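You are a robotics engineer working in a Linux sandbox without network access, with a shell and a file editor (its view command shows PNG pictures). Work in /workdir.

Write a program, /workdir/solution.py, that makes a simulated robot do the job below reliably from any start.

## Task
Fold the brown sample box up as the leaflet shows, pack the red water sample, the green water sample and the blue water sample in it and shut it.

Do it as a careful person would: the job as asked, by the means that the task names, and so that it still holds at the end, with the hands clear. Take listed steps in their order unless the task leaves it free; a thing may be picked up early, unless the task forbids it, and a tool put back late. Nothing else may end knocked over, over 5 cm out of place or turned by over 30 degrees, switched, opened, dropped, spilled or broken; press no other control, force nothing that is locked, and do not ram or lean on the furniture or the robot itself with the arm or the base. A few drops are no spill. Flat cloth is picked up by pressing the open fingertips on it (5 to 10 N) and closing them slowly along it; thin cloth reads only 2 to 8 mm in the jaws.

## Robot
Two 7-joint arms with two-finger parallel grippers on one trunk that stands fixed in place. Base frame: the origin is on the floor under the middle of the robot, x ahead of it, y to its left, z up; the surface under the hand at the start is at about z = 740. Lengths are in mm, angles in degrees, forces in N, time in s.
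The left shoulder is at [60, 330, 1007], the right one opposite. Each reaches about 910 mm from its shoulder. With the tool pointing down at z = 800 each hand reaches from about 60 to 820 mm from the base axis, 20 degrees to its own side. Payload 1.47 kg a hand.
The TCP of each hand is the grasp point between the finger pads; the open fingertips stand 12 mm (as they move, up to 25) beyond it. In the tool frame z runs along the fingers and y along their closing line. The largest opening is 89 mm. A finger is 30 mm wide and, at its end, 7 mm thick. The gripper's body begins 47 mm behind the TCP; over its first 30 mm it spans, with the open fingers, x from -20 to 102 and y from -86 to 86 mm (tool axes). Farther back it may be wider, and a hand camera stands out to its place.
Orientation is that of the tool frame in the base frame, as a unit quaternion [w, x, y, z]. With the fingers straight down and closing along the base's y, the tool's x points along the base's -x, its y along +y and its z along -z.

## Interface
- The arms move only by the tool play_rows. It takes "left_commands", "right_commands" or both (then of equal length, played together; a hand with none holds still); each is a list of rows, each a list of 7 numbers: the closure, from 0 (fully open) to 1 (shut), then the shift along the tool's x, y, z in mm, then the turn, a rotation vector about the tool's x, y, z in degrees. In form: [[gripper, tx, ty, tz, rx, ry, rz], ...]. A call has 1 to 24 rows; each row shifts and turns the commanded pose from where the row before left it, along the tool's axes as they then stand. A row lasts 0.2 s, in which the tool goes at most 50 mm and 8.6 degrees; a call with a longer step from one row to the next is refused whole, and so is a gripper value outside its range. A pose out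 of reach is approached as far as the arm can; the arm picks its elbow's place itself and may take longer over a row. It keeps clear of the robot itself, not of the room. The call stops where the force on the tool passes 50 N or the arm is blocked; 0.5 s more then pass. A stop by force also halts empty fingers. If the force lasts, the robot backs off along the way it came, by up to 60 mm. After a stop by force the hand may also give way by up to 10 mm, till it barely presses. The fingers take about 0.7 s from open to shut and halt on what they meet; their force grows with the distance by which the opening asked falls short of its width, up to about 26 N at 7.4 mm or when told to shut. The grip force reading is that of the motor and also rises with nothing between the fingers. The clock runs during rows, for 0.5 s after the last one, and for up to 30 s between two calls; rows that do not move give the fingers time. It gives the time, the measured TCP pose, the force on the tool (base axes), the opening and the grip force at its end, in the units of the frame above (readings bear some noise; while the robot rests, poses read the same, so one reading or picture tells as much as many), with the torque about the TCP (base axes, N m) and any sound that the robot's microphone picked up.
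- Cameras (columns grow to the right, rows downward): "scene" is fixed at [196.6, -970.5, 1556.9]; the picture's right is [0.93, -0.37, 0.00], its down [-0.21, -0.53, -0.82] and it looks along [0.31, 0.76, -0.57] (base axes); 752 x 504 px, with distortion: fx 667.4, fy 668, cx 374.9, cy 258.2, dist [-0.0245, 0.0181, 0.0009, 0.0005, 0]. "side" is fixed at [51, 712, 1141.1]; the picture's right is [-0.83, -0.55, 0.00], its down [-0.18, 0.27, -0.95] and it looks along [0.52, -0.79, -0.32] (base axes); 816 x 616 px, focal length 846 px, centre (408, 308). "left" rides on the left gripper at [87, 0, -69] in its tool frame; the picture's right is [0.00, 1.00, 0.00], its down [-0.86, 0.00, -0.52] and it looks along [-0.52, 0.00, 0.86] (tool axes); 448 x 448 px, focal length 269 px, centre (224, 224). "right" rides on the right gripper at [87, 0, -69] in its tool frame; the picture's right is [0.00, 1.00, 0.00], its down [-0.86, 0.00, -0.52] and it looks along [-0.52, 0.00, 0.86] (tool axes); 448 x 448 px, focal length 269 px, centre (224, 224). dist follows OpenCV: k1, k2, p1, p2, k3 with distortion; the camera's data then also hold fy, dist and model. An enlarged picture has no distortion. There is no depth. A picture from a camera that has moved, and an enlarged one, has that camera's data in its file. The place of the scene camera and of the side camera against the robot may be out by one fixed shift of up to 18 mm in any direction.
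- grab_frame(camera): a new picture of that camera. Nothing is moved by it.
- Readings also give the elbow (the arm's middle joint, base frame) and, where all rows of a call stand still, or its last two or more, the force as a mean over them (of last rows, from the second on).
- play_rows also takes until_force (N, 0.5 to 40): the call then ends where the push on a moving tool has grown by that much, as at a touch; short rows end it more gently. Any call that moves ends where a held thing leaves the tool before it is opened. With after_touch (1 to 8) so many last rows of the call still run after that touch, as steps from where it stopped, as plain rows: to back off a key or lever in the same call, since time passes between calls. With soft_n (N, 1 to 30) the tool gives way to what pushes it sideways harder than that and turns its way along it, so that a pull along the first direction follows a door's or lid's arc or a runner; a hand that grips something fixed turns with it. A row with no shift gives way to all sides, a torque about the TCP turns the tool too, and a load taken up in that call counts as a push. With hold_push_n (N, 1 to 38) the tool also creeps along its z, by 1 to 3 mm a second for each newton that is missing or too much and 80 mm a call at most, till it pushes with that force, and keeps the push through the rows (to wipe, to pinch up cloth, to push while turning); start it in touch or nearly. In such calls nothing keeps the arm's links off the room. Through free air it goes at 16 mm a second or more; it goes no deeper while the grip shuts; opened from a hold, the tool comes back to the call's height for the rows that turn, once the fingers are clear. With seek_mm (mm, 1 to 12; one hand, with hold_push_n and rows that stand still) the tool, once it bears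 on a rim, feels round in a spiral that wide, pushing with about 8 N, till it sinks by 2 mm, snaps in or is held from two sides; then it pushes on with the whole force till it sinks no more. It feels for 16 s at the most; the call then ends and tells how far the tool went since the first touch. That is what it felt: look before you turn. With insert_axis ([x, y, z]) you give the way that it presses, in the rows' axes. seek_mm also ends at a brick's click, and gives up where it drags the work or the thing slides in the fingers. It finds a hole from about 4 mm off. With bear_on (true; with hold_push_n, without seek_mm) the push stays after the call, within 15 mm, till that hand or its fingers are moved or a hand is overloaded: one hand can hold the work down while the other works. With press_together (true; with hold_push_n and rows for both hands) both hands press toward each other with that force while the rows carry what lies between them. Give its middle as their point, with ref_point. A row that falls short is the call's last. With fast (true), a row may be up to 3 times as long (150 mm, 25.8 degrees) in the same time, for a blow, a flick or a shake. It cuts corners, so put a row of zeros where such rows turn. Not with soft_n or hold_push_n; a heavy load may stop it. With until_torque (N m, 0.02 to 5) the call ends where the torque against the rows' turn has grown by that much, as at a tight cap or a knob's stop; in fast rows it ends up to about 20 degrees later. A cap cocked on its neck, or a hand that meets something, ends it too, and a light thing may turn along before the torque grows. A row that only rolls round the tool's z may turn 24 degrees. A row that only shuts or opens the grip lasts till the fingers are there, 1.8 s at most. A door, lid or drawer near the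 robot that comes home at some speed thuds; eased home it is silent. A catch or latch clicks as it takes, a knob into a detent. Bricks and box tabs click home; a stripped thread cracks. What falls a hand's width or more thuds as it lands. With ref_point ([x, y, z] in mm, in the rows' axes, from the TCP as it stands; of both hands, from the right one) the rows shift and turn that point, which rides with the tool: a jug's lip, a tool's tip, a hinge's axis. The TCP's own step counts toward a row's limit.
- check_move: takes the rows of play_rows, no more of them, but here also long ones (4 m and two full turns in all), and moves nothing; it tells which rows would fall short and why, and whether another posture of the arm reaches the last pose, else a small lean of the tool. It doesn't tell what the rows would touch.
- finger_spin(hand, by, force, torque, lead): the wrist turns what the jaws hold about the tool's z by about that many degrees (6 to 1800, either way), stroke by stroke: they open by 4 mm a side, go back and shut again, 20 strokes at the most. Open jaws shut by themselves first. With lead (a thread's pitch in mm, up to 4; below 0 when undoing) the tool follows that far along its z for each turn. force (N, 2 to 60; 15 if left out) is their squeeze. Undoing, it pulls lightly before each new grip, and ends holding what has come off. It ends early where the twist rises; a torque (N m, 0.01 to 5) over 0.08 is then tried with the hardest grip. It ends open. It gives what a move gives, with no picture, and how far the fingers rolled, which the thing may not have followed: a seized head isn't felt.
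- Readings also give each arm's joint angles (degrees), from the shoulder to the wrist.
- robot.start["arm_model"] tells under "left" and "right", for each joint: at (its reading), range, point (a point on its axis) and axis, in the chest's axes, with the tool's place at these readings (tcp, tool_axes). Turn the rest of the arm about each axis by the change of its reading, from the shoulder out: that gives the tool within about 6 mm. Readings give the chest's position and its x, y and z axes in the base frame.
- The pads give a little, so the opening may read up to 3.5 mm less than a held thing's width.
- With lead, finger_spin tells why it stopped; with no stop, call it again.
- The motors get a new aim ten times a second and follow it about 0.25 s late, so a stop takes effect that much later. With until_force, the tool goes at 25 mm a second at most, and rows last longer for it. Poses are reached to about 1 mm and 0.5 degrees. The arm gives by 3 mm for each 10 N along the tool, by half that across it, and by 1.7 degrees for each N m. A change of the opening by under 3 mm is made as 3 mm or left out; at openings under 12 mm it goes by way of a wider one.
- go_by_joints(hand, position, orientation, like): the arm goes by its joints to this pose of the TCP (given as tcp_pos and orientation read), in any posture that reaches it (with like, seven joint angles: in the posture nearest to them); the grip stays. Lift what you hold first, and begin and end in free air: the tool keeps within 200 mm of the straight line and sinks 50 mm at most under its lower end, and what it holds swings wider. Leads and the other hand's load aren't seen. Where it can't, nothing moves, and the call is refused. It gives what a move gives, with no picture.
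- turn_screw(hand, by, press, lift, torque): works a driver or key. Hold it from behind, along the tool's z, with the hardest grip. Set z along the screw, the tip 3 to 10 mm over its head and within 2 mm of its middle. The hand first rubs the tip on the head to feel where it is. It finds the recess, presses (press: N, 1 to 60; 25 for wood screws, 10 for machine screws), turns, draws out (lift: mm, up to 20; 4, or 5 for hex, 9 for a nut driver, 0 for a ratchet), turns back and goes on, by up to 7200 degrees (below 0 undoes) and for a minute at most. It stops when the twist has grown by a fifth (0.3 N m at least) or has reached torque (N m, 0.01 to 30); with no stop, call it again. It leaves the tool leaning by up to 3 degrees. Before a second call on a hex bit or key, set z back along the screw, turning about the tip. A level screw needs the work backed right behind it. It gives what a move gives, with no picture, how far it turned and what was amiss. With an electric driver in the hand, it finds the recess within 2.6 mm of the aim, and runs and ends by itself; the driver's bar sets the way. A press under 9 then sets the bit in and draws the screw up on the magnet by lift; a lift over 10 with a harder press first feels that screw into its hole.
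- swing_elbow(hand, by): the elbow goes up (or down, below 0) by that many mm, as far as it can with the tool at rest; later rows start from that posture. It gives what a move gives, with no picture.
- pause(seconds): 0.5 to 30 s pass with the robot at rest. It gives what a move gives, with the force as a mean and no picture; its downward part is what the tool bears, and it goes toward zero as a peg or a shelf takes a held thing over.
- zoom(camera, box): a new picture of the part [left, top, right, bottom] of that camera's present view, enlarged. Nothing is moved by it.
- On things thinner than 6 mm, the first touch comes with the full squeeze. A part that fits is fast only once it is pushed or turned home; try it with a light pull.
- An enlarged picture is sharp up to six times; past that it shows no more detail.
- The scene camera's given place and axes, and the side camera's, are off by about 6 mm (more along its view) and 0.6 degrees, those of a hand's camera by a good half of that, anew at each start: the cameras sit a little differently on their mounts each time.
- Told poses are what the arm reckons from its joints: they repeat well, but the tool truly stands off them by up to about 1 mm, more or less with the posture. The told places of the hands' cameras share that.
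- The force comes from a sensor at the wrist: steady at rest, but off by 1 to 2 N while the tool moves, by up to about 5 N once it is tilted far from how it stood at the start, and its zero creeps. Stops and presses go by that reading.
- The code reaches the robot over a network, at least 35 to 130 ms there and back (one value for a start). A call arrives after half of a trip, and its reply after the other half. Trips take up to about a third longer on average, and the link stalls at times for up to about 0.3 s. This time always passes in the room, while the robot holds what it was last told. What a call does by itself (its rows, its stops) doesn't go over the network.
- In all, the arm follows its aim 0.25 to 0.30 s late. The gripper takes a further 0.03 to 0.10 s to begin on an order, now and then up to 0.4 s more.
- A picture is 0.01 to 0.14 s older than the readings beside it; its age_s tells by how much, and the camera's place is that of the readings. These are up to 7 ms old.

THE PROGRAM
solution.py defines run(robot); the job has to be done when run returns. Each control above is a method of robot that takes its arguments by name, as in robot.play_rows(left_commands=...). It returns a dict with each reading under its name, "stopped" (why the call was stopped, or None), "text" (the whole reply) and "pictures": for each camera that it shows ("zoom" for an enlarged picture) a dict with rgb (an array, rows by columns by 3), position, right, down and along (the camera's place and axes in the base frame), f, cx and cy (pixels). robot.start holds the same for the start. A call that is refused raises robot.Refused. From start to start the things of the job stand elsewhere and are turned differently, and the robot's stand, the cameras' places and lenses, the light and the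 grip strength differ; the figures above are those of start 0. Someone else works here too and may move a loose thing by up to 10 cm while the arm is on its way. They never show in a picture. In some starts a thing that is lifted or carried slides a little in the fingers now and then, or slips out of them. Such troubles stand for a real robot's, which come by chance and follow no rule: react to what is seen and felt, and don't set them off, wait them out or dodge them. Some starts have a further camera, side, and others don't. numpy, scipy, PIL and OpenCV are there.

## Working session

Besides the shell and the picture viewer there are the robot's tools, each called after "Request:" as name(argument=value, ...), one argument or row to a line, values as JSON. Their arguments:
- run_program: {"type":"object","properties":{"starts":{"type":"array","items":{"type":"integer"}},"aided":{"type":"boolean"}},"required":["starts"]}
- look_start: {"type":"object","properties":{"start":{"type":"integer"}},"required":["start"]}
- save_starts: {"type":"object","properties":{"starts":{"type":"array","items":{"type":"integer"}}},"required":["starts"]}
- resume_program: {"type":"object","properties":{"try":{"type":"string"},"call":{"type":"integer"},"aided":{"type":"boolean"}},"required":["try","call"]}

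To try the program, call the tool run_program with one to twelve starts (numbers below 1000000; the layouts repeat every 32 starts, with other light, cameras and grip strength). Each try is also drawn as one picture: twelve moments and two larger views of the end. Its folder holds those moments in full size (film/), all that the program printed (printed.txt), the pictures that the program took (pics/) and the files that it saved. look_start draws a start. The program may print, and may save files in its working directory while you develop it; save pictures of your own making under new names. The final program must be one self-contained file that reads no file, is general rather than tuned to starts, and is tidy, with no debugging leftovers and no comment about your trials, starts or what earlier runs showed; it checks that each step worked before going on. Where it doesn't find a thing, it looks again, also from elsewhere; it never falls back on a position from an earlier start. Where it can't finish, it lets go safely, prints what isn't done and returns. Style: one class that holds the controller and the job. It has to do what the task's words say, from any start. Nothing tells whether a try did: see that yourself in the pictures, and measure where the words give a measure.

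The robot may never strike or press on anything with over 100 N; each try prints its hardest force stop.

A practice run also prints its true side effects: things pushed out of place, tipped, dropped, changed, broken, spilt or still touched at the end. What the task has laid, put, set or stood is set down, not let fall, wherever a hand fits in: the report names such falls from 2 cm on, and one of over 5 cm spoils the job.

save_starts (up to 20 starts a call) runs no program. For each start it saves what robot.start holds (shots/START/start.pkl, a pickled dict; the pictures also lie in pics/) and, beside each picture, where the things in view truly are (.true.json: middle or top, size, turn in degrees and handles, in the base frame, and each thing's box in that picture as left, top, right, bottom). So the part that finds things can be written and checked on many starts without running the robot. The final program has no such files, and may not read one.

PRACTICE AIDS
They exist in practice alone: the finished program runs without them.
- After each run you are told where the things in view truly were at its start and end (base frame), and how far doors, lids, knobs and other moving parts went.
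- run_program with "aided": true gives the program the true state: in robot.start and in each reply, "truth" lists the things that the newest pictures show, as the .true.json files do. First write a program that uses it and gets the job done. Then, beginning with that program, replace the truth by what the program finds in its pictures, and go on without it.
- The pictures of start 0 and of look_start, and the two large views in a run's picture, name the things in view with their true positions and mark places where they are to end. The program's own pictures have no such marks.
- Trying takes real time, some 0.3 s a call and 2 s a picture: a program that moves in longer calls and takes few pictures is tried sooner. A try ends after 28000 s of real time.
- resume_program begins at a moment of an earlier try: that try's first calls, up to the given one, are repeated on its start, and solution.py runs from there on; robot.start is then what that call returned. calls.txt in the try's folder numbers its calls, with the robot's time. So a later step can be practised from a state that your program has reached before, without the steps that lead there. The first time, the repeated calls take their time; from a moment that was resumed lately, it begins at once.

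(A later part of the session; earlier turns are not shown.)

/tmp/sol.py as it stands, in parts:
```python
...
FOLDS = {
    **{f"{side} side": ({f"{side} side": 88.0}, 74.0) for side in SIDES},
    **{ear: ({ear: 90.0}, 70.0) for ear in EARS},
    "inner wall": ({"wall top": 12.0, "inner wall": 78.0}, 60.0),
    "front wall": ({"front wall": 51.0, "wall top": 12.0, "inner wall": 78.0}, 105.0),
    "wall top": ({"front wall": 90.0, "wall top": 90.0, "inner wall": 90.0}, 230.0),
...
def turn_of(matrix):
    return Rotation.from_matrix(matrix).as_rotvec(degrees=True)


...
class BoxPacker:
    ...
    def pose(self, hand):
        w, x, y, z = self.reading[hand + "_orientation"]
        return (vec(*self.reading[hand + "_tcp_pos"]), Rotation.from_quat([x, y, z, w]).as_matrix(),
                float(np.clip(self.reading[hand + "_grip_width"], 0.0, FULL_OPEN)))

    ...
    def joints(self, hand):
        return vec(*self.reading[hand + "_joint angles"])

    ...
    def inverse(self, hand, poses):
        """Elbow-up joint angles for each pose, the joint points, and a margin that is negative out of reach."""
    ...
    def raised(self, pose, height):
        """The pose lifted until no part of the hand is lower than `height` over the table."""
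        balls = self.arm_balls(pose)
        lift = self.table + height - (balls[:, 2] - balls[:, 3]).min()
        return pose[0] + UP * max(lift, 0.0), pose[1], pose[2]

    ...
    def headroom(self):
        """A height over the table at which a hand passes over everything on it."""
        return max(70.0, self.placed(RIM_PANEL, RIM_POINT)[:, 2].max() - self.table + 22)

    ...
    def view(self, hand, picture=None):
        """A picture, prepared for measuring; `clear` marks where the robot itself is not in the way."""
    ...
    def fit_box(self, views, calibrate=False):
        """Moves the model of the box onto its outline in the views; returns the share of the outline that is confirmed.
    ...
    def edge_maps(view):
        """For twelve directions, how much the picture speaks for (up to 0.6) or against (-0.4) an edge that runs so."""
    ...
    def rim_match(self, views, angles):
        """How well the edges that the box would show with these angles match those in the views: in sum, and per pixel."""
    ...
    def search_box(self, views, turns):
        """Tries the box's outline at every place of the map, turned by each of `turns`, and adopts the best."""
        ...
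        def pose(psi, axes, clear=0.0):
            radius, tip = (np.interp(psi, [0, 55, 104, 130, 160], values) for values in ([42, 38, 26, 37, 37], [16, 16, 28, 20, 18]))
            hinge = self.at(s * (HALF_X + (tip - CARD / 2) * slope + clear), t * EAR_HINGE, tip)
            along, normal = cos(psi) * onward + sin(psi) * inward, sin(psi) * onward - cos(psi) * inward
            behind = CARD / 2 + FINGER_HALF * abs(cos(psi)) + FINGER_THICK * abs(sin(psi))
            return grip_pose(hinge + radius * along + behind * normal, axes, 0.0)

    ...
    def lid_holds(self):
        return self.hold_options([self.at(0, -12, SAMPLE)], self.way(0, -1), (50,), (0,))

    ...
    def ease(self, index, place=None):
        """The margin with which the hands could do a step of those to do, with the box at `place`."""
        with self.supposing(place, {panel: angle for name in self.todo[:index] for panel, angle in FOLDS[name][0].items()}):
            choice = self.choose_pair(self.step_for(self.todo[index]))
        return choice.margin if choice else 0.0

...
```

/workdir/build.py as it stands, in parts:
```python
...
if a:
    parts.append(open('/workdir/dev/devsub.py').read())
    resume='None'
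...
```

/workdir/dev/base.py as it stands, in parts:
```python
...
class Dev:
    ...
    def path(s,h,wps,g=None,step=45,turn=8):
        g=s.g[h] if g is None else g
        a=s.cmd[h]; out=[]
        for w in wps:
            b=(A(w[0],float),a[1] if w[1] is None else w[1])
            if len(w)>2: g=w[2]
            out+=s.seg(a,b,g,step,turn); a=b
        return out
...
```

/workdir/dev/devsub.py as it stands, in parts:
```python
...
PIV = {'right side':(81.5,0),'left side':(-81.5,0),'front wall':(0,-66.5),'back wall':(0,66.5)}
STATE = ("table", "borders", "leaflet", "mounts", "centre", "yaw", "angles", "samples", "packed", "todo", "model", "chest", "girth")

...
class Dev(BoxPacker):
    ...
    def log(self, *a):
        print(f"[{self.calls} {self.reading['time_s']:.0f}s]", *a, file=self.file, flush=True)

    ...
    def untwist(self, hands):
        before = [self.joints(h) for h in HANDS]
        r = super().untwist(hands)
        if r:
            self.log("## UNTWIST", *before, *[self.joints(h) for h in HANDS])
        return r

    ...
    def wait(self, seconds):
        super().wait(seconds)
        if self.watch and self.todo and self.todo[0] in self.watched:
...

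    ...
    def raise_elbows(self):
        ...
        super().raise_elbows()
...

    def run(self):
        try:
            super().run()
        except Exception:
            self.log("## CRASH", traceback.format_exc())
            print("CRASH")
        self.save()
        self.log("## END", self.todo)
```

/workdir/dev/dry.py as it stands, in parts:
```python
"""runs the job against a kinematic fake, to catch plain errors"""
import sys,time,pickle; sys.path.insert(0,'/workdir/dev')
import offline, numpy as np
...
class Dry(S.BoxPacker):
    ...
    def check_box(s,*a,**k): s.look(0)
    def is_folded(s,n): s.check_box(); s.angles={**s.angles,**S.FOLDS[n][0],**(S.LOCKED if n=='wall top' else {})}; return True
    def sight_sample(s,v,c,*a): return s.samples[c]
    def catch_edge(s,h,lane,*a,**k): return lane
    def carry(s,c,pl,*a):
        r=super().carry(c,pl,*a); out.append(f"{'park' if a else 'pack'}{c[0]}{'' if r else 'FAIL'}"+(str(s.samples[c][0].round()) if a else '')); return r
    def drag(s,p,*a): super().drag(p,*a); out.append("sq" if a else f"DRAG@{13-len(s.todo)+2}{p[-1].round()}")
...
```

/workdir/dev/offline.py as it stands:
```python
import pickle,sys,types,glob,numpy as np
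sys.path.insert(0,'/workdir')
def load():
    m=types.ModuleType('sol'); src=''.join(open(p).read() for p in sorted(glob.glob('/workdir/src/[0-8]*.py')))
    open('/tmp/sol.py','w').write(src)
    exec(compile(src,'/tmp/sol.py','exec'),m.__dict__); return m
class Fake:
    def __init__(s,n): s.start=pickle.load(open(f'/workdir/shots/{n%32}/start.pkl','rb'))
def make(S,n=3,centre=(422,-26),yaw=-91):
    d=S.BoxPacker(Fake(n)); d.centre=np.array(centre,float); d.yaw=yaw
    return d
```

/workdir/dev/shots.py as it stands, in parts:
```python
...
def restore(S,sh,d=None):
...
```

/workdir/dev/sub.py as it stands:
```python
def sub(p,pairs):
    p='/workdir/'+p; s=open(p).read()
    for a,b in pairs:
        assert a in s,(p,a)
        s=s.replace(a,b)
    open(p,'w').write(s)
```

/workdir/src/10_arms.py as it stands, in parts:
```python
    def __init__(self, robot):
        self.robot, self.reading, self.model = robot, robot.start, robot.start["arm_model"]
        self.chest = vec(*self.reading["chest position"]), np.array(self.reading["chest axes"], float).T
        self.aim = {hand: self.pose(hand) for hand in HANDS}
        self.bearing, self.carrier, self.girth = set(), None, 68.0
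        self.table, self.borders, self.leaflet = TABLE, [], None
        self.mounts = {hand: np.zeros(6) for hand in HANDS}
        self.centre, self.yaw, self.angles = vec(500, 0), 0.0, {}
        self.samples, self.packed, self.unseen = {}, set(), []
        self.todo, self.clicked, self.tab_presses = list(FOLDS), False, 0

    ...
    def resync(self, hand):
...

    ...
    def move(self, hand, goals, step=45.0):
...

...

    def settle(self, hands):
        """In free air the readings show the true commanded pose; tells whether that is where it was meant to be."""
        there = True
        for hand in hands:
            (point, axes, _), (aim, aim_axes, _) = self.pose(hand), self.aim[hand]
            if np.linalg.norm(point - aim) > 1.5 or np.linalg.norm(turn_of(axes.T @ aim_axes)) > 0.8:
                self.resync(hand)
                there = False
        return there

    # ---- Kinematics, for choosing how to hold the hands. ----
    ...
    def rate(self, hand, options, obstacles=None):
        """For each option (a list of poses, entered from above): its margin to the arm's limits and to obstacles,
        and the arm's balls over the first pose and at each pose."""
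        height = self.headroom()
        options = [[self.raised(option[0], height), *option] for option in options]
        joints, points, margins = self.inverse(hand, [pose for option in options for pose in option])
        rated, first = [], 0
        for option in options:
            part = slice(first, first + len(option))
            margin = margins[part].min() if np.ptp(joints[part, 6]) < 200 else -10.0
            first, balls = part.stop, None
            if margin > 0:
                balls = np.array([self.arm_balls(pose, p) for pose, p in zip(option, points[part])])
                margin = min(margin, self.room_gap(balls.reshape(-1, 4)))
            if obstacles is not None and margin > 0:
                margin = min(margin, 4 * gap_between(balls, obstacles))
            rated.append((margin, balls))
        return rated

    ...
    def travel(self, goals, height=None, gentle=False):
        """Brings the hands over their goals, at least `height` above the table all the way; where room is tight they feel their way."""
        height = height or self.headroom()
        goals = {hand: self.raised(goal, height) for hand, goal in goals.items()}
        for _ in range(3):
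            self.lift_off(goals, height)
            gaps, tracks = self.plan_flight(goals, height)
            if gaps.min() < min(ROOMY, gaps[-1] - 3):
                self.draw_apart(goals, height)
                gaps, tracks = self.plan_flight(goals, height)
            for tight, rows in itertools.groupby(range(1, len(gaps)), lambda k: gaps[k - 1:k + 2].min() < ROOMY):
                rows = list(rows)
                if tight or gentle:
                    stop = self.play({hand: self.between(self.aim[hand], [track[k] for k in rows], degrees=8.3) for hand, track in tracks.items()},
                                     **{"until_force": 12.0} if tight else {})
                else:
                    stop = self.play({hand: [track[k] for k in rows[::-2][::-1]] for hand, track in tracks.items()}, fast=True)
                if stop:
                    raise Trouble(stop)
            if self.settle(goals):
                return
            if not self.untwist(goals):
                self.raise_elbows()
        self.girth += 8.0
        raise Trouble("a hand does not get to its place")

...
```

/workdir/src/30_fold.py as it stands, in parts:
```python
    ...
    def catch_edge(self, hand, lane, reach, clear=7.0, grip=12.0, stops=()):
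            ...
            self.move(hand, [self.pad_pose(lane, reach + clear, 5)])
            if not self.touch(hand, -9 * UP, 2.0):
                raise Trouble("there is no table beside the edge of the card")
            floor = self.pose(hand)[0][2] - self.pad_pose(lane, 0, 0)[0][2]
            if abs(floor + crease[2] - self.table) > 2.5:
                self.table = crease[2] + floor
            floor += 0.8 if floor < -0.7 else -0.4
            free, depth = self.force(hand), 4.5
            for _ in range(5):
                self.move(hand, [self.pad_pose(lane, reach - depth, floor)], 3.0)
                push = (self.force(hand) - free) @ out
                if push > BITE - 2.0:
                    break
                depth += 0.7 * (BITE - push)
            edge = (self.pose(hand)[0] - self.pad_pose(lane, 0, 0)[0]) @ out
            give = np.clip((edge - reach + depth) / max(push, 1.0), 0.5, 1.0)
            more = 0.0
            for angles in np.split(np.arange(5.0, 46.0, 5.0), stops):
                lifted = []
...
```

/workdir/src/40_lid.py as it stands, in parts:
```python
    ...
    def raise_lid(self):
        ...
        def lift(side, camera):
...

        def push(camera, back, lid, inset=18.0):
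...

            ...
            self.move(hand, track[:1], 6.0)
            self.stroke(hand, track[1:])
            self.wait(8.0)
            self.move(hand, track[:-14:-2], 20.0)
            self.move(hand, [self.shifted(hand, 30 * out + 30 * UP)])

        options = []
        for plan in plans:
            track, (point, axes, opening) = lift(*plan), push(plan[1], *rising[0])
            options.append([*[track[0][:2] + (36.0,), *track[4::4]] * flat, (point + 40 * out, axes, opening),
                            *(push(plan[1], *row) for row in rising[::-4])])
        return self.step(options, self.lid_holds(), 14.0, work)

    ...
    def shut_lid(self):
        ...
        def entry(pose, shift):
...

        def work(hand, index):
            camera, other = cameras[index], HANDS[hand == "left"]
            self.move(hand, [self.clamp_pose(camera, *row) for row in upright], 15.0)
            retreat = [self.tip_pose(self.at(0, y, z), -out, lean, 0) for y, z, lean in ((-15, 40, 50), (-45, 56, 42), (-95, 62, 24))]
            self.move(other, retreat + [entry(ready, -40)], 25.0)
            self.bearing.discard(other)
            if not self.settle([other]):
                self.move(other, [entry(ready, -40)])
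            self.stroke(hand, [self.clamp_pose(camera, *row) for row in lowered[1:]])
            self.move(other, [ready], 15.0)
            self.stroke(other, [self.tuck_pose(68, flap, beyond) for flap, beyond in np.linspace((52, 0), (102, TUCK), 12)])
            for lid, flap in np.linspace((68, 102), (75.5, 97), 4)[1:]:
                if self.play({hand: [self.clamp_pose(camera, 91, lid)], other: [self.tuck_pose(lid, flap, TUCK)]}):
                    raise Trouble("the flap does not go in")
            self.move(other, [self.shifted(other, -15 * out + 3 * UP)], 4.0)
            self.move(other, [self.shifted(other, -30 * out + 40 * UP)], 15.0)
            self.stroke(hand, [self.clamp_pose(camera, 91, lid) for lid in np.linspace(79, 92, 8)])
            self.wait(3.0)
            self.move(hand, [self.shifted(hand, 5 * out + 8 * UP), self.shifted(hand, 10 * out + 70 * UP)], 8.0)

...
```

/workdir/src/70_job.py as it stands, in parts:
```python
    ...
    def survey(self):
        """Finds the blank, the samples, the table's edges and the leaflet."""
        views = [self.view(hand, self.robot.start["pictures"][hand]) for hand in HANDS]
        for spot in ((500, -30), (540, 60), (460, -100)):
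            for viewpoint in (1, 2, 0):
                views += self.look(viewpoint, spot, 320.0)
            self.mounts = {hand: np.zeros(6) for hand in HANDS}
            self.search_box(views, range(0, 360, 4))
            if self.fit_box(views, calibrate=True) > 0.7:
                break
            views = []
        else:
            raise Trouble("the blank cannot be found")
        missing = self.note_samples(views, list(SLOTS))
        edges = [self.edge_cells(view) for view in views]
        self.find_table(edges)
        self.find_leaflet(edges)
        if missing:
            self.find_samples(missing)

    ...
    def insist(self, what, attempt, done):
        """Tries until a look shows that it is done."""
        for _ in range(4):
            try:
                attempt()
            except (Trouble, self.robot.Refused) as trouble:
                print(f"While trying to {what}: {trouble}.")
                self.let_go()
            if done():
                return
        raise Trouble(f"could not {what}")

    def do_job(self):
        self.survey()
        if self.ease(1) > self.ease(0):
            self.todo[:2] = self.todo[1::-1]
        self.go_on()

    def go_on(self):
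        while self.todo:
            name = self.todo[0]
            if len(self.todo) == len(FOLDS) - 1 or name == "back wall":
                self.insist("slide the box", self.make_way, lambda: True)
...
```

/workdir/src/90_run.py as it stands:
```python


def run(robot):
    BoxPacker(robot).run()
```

```bash
cd /workdir && cat > /tmp/a.py <<'E'
import sys; sys.path.insert(0,'/workdir/dev')
import offline, shots, numpy as np
np.set_printoptions(precision=1,suppress=True,linewidth=200)
S=offline.load()
sh,st=shots.load('061_start55')
d=offline.make(S,55); d.__dict__.update(st[402])
print(np.array(d.model['left']['range']).T)
hold=d.lid_holds()[0][0]
for p in (hold,d.raised(hold,d.headroom()),d.raised(hold,d.headroom()+90)):
    j,pp,m=d.inverse('left',[p]); print(j,m,np.linalg.norm(pp[0,5]-pp[0,1]),pp[0,5])
for k in range(2):
    d.todo=['back wall','lid']; print(d.ease(k))
E
OMP_NUM_THREADS=1 python3 /tmp/a.py; grep -h "UNTWIST" runs/06[01]*/log.txt runs/058*/log.txt | wc -l; grep -c UNTWIST runs/061*/log.txt; grep -n "## drag" runs/061_start55/log.txt
```

```text
[[-175. -116. -175.   -3. -175.  -95. -175.]
 [ 175.  118.  175.  181.  175.  178.  175.]]
[[  49.7    5.7    0.   149.3 -146.3   27.4  -17.8]] [27.2] 296.5554003821228 [ 251.6  104.2 1015.8]
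[[  47.5   -3.1    0.   149.8 -138.7   20.2  -28.3]] [22.1] 293.70613225521953 [ 255.   116.9 1058.7]
[[  42.1  -18.4    0.   151.8 -107.4    9.5  -64.7]] [14.6] 283.89289650999564 [ 252.4  156.4 1122.3]
4.658307142854369
14.044392548375217
83
runs/061_start33/log.txt:4
runs/061_start34/log.txt:7
runs/061_start37/log.txt:5
runs/061_start38/log.txt:1
runs/061_start40/log.txt:5
runs/061_start41/log.txt:2
runs/061_start43/log.txt:0
runs/061_start55/log.txt:9
runs/061_start60/log.txt:4
runs/061_start63/log.txt:2
51:[37 72s] ## drag [352.5 -25.9 -97. ] -> [ 380.    0. -120.] ['green']
439:[330 590s] ## drag [ 395.     6.7 -120.7] -> [ 380.    0. -120.] []
```

```bash
cd /workdir && cat > /tmp/a.py <<'E'
import sys,pickle,glob; sys.path.insert(0,'/workdir/dev')
import offline, numpy as np
np.set_printoptions(precision=0,suppress=True,linewidth=200)
S=offline.load()
n=0
for f in sorted(glob.glob('runs/06[01]_*/dev.pkl')+glob.glob('runs/058_*/dev.pkl')):
    sh,st=pickle.load(open(f,'rb'))
    model=list(st.values())[0]
    d=offline.make(S,int(f.split('start')[1].split('/')[0])%32); d.model=model['model']; d.chest=model['chest']
    for s in sh:
        if not s['tag'].startswith(('hover','carry')): continue
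        d.reading=s['reading']; h=s['hand']; j=d.joints(h); n+=1
        m,_,mm=d.inverse(h,[d.pose(h)])
        if j[5]<12 or abs(j[4])>80 or m[0,5]<12 or abs(m[0,4])>80 or abs(j[6])>168: print(f[5:16],s['call'],s['tag'],h[0],j,m[0],mm)
print(n)
E
OMP_NUM_THREADS=1 python3 /tmp/a.py; cat dev/offline.py
```

```text
058_start56 180 hover inner wall r [  8.  24.  32. 122.  79.   4.  76.] [ 37.  21.   0. 121.  89.  14.  73.] [18.]
058_start56 202 hover front wall r [  4.  26.  36. 122.  76.   2.  78.] [ 37.  22.   0. 120.  89.  15.  73.] [18.]
058_start56 260 hover left wing l [  52.   15.   -8.  129. -109.    8.  121.] [  44.   14.    0.  129. -108.    9.  119.] [14.]
058_start56 384 hover back wall r [ 20.  -2.  19. 150.  50.  12. -68.] [ 39.  -2.   0. 150.  49.  12. -67.] [16.]
058_start58 198 hover inner wall r [  7.  24.  33. 122.  76.   4.  77.] [ 36.  21.   0. 121.  88.  15.  73.] [19.]
058_start58 219 hover front wall r [  4.  26.  36. 122.  73.   3.  80.] [ 36.  22.   0. 120.  87.  15.  74.] [19.]
058_start58 273 hover left wing l [  77.   19.  -35.  126. -109.    0.  127.] [  44.   15.    0.  128. -105.   10.  117.] [15.]
058_start60 87 hover right back ear l [  32.    5.   13.  141. -116.   12.  -52.] [  45.    5.    0.  141. -116.   11.  -51.] [16.]
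058_start60 289 hover flap l [ 62.  32. -29. 115. -67.  -7.  -8.] [ 36.  29.   0. 111. -89.   5.   5.] [11.]
058_start60 387 hover back wall l [-53. -62.  92. 152. -45. -46. -87.] [  47.    4.    0.  142. -136.   19.  -31.] [21.]
058_start60 439 hover lid l [ 24. -17.  16. 147. -86.   4. -84.] [ 42. -16.   0. 147. -89.   9. -84.] [14.]
058_start60 475 hover lid l [ -20.  -30.   58.  154.  -58.  -15. -100.] [  43.  -14.    0.  147. -101.   11.  -70.] [16.]
058_start60 509 hover lid l [-19. -32.  57. 154. -66. -16. -92.] [  44.  -15.    0.  148. -100.   11.  -70.] [16.]
058_start60 542 hover lid l [ -1. -33.  43. 160. -64. -10. -96.] [ 46. -23.   0. 155. -95.  12. -74.] [16.]
058_start61 15 hover left side l [ 24.  41.  16.  99.  29.   3. 132.] [ 39.  40.   0.  96.  58.  10. 111.] [15.]
058_start61 78 hover right side l [ 30.  46.  46.  94. -84.  64. -67.] [ 63.  36.   0.  96. -58.  43. -74.] [38.]
058_start61 272 hover right wing r [ 20.   8.  24. 138. -87.  29. -60.] [ 44.   8.   0. 138. -85.  26. -60.] [26.]
058_start62 14 hover right side l [ 32.   0.   3. 148.  86.  28. 145.] [ 35.   0.   0. 148.  86.  28. 145.] [28.]
058_start62 66 hover left side r [ 18.  -4.  30. 150. 125.  11.  47.] [ 48.  -4.   0. 150. 128.   9.  43.] [15.]
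058_start62 112 hover right back ear l [ 22.  10.  46. 159.  57. -36. 155.] [  44.   -2.    0.  149. -124.   11.  -45.] [16.]
058_start62 375 hover back wall l [ 51.  13.  16. 161.  42. -48. 171.] [  48.   -3.    0.  150. -138.   21.  -29.] [23.]
058_start62 398 hover lid l [  14.  -29.   26.  158.  -62.   -3. -105.] [ 42. -25.   0. 154. -84.   9. -89.] [14.]
058_start63 157 hover inner wall r [ -3.  30.  50. 124.  63.  -7.  89.] [ 42.  21.   0. 120.  93.  12.  73.] [16.]
058_start63 179 hover front wall r [  0.  29.  46. 124.  64.  -5.  89.] [ 42.  22.   0. 120.  91.  12.  75.] [16.]
058_start68 190 hover inner wall r [ -4.  32.  46. 125.  36.  -6. 114.] [ 40.  24.   0. 117.  88.  13.  77.] [17.]
058_start68 230 hover front wall r [ 34.  24.   7. 117.  85.  11.  77.] [ 40.  24.   0. 117.  87.  13.  77.] [17.]
058_start68 285 hover left wing l [  56.   13.  -16.  131. -116.    5.  127.] [  41.   12.    0.  132. -114.    8.  123.] [14.]
058_start68 325 hover right wing r [ 32.  24.   7. 117. -98.   7. -77.] [ 39.  24.   0. 117. -97.   5. -76.] [12.]
058_start82 209 hover inner wall r [  8.  24.  31. 122.  78.   4.  78.] [ 37.  21.   0. 121.  88.  15.  74.] [18.]
058_start82 234 hover front wall r [  7.  25.  33. 121.  77.   4.  78.] [ 37.  21.   0. 120.  88.  15.  74.] [19.]
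058_start82 288 hover left wing l [  53.   15.   -9.  129. -105.    8.  118.] [  44.   15.    0.  129. -104.   10.  116.] [15.]
061_start33 188 hover inner wall r [  6.  29.  38. 120.  69.  -2.  85.] [ 40.  24.   0. 117.  88.  13.  76.] [17.]
061_start33 213 hover front wall r [ 13.  29.  32. 117.  64.   0.  92.] [ 41.  26.   0. 114.  84.  12.  81.] [16.]
061_start33 290 hover left wing l [  50.   12.  -10.  132. -117.    6.  128.] [  41.   12.    0.  132. -116.    8.  125.] [14.]
061_start33 421 hover back wall r [ 40.   2.   2. 147.  45.  10. -61.] [ 42.   2.   0. 147.  46.  10. -62.] [15.]
061_start34 52 hover left side r [  18.    3.   33.  144. -110.   16.  -54.] [  51.    3.    0.  144. -110.   14.  -53.] [18.]
061_start34 293 hover flap l [-64. -48. 102. 133. 114.  47. 174.] [ 47.  16.   0. 128. 109.   8. 151.] [14.]
061_start34 372 hover back wall l [ 39.  -9.  -5. 157. 128.  24.  33.] [ 34.  -9.   0. 157. 127.  24.  33.] [24.]
061_start37 174 hover inner wall r [ 27.  16.   8. 129.  94.  14. 154.] [ 35.  16.   0. 129.  95.  16. 155.] [19.]
061_start37 196 hover front wall r [ 28.  16.   7. 128.  93.  15. 156.] [ 35.  16.   0. 128.  94.  16. 156.] [19.]
061_start37 273 hover left wing l [-70. -28. 130. 140.  18. -11.  21.] [ 50.  15.   0. 129. -97.  13. 114.] [17.]
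061_start38 380 hover back wall l [  8.  15.  22. 130.  80.  38.  50.] [ 29.  14.   0. 130.  84.  42.  49.] [38.]
061_start40 94 hover left back ear r [ -7.  -5.  46. 152. -92.  21. -54.] [ 39.  -3.   0. 152. -93.  24. -54.] [25.]
061_start40 108 hover right back ear l [ 23.  23.  40. 123. -80.  48. -59.] [ 59.  18.   0. 124. -70.  36. -63.] [33.]
061_start40 218 hover wall top l [ 62.   0. -14. 148. -20.   4. -25.] [ 48.   0.   0. 148. -21.   4. -24.] [11.]
061_start40 323 hover flap l [ 43.  32.   1. 107. -78.  10.  -1.] [ 44.  32.   0. 107. -77.   9.  -2.] [15.]
061_start40 399 hover back wall l [  37.   11.   16.  134. -122.   23.  -42.] [  53.   11.    0.  133. -123.   21.  -40.] [23.]
061_start40 420 hover lid l [ 31.  -7.  19. 136. -82.  15. -83.] [ 51.  -7.   0. 136. -84.  17. -82.] [20.]
061_start41 106 hover left back ear l [ -8.  32.  46. 126.  24.  -5. 122.] [ 38.  24.   0. 117.  86.  14.  77.] [18.]
061_start41 278 hover left wing l [  55.   22.  -17.  120. -105.    1.  116.] [  39.   20.    0.  122. -104.    6.  111.] [12.]
061_start55 119 hover right back ear l [ 18.  10.  50. 158.  57. -35. 153.] [  43.   -1.    0.  148. -124.   10.  -46.] [15.]
061_start55 264 hover left wing r [ -6.   9.  24. 138.  85.  22. 150.] [ 18.   9.   0. 138.  87.  26. 149.] [26.]
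061_start60 94 hover right back ear l [  28.    5.   16.  141. -119.   10.  -52.] [  43.    5.    0.  140. -120.    9.  -50.] [14.]
061_start60 293 hover flap l [ 64.  32. -33. 116. -69. -10.  -6.] [ 36.  28.   0. 112. -93.   4.   7.] [11.]
061_start60 375 hover back wall l [ -20.    9.   67.  143. -134.   24.  -40.] [  47.    4.    0.  142. -138.   19.  -29.] [21.]
061_start60 400 hover lid l [  -2.  -22.   41.  150.  -59.   -5. -105.] [ 42. -15.   0. 146. -87.   9. -85.] [14.]
061_start63 168 hover inner wall r [ -5.  30.  51. 126.  53.  -7.  98.] [ 42.  21.   0. 121.  92.  12.  74.] [17.]
061_start63 190 hover front wall r [ -1.  29.  48. 125.  59.  -6.  95.] [ 42.  21.   0. 121.  90.  12.  75.] [16.]
061_start63 264 hover left wing l [  31.    9.   12.  136. -112.   11.  122.] [  43.    9.    0.  136. -113.    9.  123.] [14.]
761
import pickle,sys,types,glob,numpy as np
sys.path.insert(0,'/workdir')
def load():
    m=types.ModuleType('sol'); src=''.join(open(p).read() for p in sorted(glob.glob('/workdir/src/[0-8]*.py')))
    open('/tmp/sol.py','w').write(src)
    exec(compile(src,'/tmp/sol.py','exec'),m.__dict__); return m
class Fake:
    def __init__(s,n): s.start=pickle.load(open(f'/workdir/shots/{n%32}/start.pkl','rb'))
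def make(S,n=3,centre=(422,-26),yaw=-91):
    d=S.BoxPacker(Fake(n)); d.centre=np.array(centre,float); d.yaw=yaw
    return d
```

```bash
cd /workdir && cat > dev/v9.py <<'E'
"""survey agreement: right fit against wrong ones"""
import sys,glob; sys.path.insert(0,'/workdir/dev')
import offline, shots, numpy as np
S=offline.load()
for run in sys.argv[1:]:
    run=run.replace('runs/','')
    sh,st=shots.load(run)
    sv=[s for s in sh if s['tag']=='survey'][:8]
    d=shots.restore(S,sv[0]); V=[shots.view(d,s) for s in sv]
    d.mounts={h:np.zeros(6) for h in S.HANDS}; d.yaw=0
    d.search_box(V,range(0,360,4)); a=d.fit_box(V,calibrate=True); y=d.yaw; c=d.centre
    for v in V: v.edges=d.edge_maps(v)
    m=d.rim_match(V,{})[1]
    out=[]
    for t in (180,90):
        d.mounts={h:np.zeros(6) for h in S.HANDS}; d.yaw=y+t
        d.search_box(V,range(-20,21,4)); out+=[d.fit_box(V,calibrate=True),d.rim_match(V,{})[1]]
    print(run,len(V),c.round(),round(y),'agree %.2f match %.2f wrong'%(a,m),np.round(out,2),flush=True)
E
(OMP_NUM_THREADS=1 python3 dev/v9.py runs/061_start{43,55,60,63,34} > /tmp/o1 2>&1 &  OMP_NUM_THREADS=1 python3 dev/v9.py runs/061_start{37,38,40,41,33} > /tmp/o2 2>&1; wait); cat /tmp/o1 /tmp/o2; grep -h "## agreement" runs/061*/log.txt | awk '{print $5}' | sort -n | awk '{a[NR]=$1}END{print a[1],a[2],a[3],a[int(NR*0.05)],a[int(NR*0.1)],a[int(NR/2)],NR}'; grep -ho "## check[0-9] [0-9.]*" runs/061*/log.txt | awk '{print $3}' | sort -n | awk '{a[NR]=$1}END{print a[1],a[2],a[3],a[int(NR*0.05)],a[int(NR*0.1)],a[int(NR/2)],NR}'
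```

```text
061_start43 8 [501. -96.] -121 agree 0.69 match 0.42 wrong [ 0.33  0.21  0.12 -0.08]
061_start55 8 [351. -26.] -97 agree 0.92 match 0.42 wrong [ 0.37  0.04  0.21 -0.11]
061_start60 7 [404. -20.] -95 agree 0.84 match 0.38 wrong [ 0.34 -0.    0.22 -0.13]
061_start63 8 [577. -32.] -96 agree 0.97 match 0.35 wrong [ 0.33 -0.01  0.24 -0.13]
061_start34 8 [376. -25.] -86 agree 0.89 match 0.42 wrong [ 0.38  0.03  0.22 -0.11]
061_start37 8 [520.  -6.] -124 agree 0.97 match 0.39 wrong [ 0.3  -0.02  0.18 -0.11]
061_start38 8 [490.  -6.] -122 agree 0.87 match 0.42 wrong [ 0.34  0.01  0.15 -0.13]
061_start40 8 [525. -65.] -135 agree 0.97 match 0.41 wrong [ 0.29 -0.01  0.21 -0.1 ]
061_start41 8 [584.  28.] -120 agree 0.78 match 0.41 wrong [ 0.33  0.01  0.21 -0.02]
061_start33 8 [583. -14.] -136 agree 0.98 match 0.39 wrong [ 0.37  0.03  0.25 -0.05]
0.24 0.29 0.4 0.48 0.54 0.73 157
0.32 0.32 0.33 0.34 0.34 0.36 172
```

```bash
cd /workdir && cp -r src old/src_v7 && cat > /tmp/e.py <<'E'
import sys; sys.path.insert(0,'/workdir/dev')
from sub import sub
sub('src/10_arms.py',[
('''    def settle(self, hands):
        """In free air the readings show the true commanded pose; tells whether that is where it was meant to be."""
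        there = True
        for hand in hands:
            (point, axes, _), (aim, aim_axes, _) = self.pose(hand), self.aim[hand]
            if np.linalg.norm(point - aim) > 1.5 or np.linalg.norm(turn_of(axes.T @ aim_axes)) > 0.8:
                self.resync(hand)
                there = False
        return there
''','''    def miss(self, hand):
        """How far a hand is from its aim, a degree counting as two millimetres."""
        (point, axes, _), (aim, aim_axes, _) = self.pose(hand), self.aim[hand]
        return max(np.linalg.norm(point - aim), 2 * np.linalg.norm(turn_of(axes.T @ aim_axes)))

    def settle(self, hands):
        """At rest in free air the readings show the true commanded pose; returns the hands that have fallen well short."""
        if any(self.miss(hand) > 1.5 for hand in hands):
            self.wait(0.5)
        short = [hand for hand in hands if self.miss(hand) > 4.0]
        for hand in hands:
            if self.miss(hand) > 1.5:
                self.resync(hand)
        return short
'''),
('''            if self.settle(goals):
                return
            if not self.untwist(goals):
                self.raise_elbows()
        self.girth += 8.0
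''','''            short = self.settle(goals)
            if not short:
                return
            if not self.untwist(goals):
                self.raise_elbows()
        self.girth += 8.0
        self.shunned += [(hand, *goals[hand][:2]) for hand in short]
'''),
('''            first, balls = part.stop, None
''','''            if any(arm == hand and np.linalg.norm((option[0][0] - point)[:2]) < 25 and np.trace(axes.T @ option[0][1]) > 2.9
                   for arm, point, axes in self.shunned):
                margin = min(margin, 1.0)
            first, balls = part.stop, None
'''),
('''self.bearing, self.carrier, self.girth = set(), None, 68.0''','''self.bearing, self.carrier, self.girth, self.shunned = set(), None, 68.0, []'''),
])
sub('src/40_lid.py',[
('''            if not self.settle([other]):
                self.move(other, [entry(ready, -40)])
''','''            if self.settle([other]):
                self.move(other, [entry(ready, -40)])
'''),
('''            track, (point, axes, opening) = lift(*plan), push(plan[1], *rising[0])
            options.append([*[track[0][:2] + (36.0,), *track[4::4]] * flat, (point + 40 * out, axes, opening),
                            *(push(plan[1], *row) for row in rising[::-4])])
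''','''            track, (point, axes, opening) = lift(*plan), push(plan[1], *rising[0])
            lifting = [track[0][:2] + (36.0,), *track[4::4]] if flat else []
            options.append([*lifting, (point + 40 * out, axes, opening), *(push(plan[1], *row) for row in rising[::-4])])
'''),
])
sub('src/70_job.py',[
('''        for spot in ((500, -30), (540, 60), (460, -100)):
''','''        for spot, least in (((500, -30), 0.6), ((540, 60), 0.55), ((460, -100), 0.45)):
'''),
('''calibrate=True) > 0.7:''','''calibrate=True) > least:'''),
('''        for _ in range(4):
            try:
                attempt()''','''        for _ in range(5):
            try:
                attempt()'''),
('''        except (Trouble, self.robot.Refused) as trouble:
            undone''','''        except Exception as trouble:
            undone'''),
])
sub('dev/devsub.py',[('"chest", "girth")','"chest", "girth", "shunned")'),
('''    def run(self):
        try:
            super().run()
        except Exception:
            self.log("## CRASH", traceback.format_exc())
            print("CRASH")
''','''    def do_job(self):
        try:
            super().do_job()
        except Exception:
            self.log("## CRASH", traceback.format_exc())
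            raise

    def run(self):
        super().run()
''')])
E
python3 /tmp/e.py; grep -n "settle" src/*.py; cat build.py
```

```text
src/10_arms.py:113:    def settle(self, hands):
src/10_arms.py:296:            self.settle(tracks)
src/10_arms.py:337:            self.settle([hand])
src/10_arms.py:359:            short = self.settle(goals)
src/40_lid.py:89:            if self.settle([other]):
#!/usr/bin/env python3
"""build.py            -> final program
build.py dev [guided] [RUN CALL] [extra.py] -> dev program (resuming from the state saved in RUN at CALL)"""
import sys,glob,pickle,os
parts=[open(p).read() for p in sorted(glob.glob('/workdir/src/[0-8]*.py'))]
a=sys.argv[1:]
if a:
    parts.append(open('/workdir/dev/devsub.py').read())
    resume='None'
    runs=[x for x in a if x.startswith('runs/')]
    if runs:
        call=int(a[a.index(runs[0])+1]); states=pickle.load(open(f'/workdir/{runs[0]}/dev.pkl','rb'))[1]
        k=max(c for c in states if c<=call); print('state of call',k,states[k]['todo'][:1])
        resume=f'({call}, pickle.loads({pickle.dumps(states[k])!r}))'
    parts.append(f'''

Dev.guided = {'guided' in a}
RESUME = {resume}
if RESUME:
    Dev.do_job = Dev.go_on


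def run(robot):
    Dev(robot, RESUME).run()
''')
    parts+=['\n\n'+open(x).read() for x in a if x.endswith('.py')]
else:
    parts.append(open('/workdir/src/90_run.py').read())
open(os.environ.get('OUT','/workdir/solution.py'),'w').write(''.join(parts))
compile(''.join(parts),'solution.py','exec')
```

```bash
cd /workdir && python3 - <<'E'
s=open('dev/dry.py').read()
s=s.replace('''    def is_folded(s,n): s.check_box();''','''    seen=()
    def is_folded(s,n):
        if os.environ.get('FAIL') and n not in s.seen:
            s.seen+=(n,); s.check_box(); f=np.float64(os.environ['FAIL']); s.angles={**s.angles,**{k:s.angles.get(k,0)+f*(a-s.angles.get(k,0)) for k,a in S.FOLDS[n][0].items()}}; return False
        s.check_box();''').replace('import sys,time','import os,sys,time')
open('dev/dry.py','w').write(s)
E
cp -r src /tmp/src_now; (for f in 0 0.5; do FAIL=$f OMP_NUM_THREADS=1 python3 dev/dry.py 3 23 9 > /tmp/dry_$f.txt 2>&1 & done; wait); tail -n 30 /tmp/dry_0.txt /tmp/dry_0.5.txt | cut -c1-220; python3 build.py dev
```

```text
==> /tmp/dry_0.txt <==
The box is folded, packed and shut.
3 DRAG@2[440,-60,-30] parkr[520,300] sq sq sq sq packr packg packb minM 11 cpu 29
While trying to pack the red sample: stopped in row 1.
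While trying to pack the red sample: stopped in row 1.
While trying to pack the red sample: stopped in row 1.
While trying to pack the red sample: stopped in row 1.
While trying to pack the red sample: stopped in row 1.
Stopped: could not pack the red sample. Not done: folding the back wall, folding the lid, packing the red sample, packing the green sample, packing the blue sample.
23 parkr[280,280] DRAG@2[380,-60,-30] sq sq sq sq minM 9 cpu 28
The box is folded, packed and shut.
9 parkr[620,180] parkg[740,280] DRAG@2[560, -60,-150] sq sq sq sq DRAG@10[620,60,-210] packr packg packb minM 3 cpu 55

==> /tmp/dry_0.5.txt <==
The box is folded, packed and shut.
3 DRAG@2[440,-60,-30] parkr[520,300] sq sq sq sq packr packg packb minM 11 cpu 29
While trying to pack the red sample: stopped in row 1.
While trying to pack the red sample: stopped in row 1.
While trying to pack the red sample: stopped in row 1.
While trying to pack the red sample: stopped in row 1.
While trying to pack the red sample: stopped in row 1.
Stopped: could not pack the red sample. Not done: folding the back wall, folding the lid, packing the red sample, packing the green sample, packing the blue sample.
23 parkr[280,280] DRAG@2[380,-60,-30] sq sq sq sq minM 9 cpu 28
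The box is folded, packed and shut.
9 parkr[620,180] parkg[740,280] DRAG@2[560, -60,-150] sq sq sq sq DRAG@10[620,60,-210] packr packg packb minM 3 cpu 55
```

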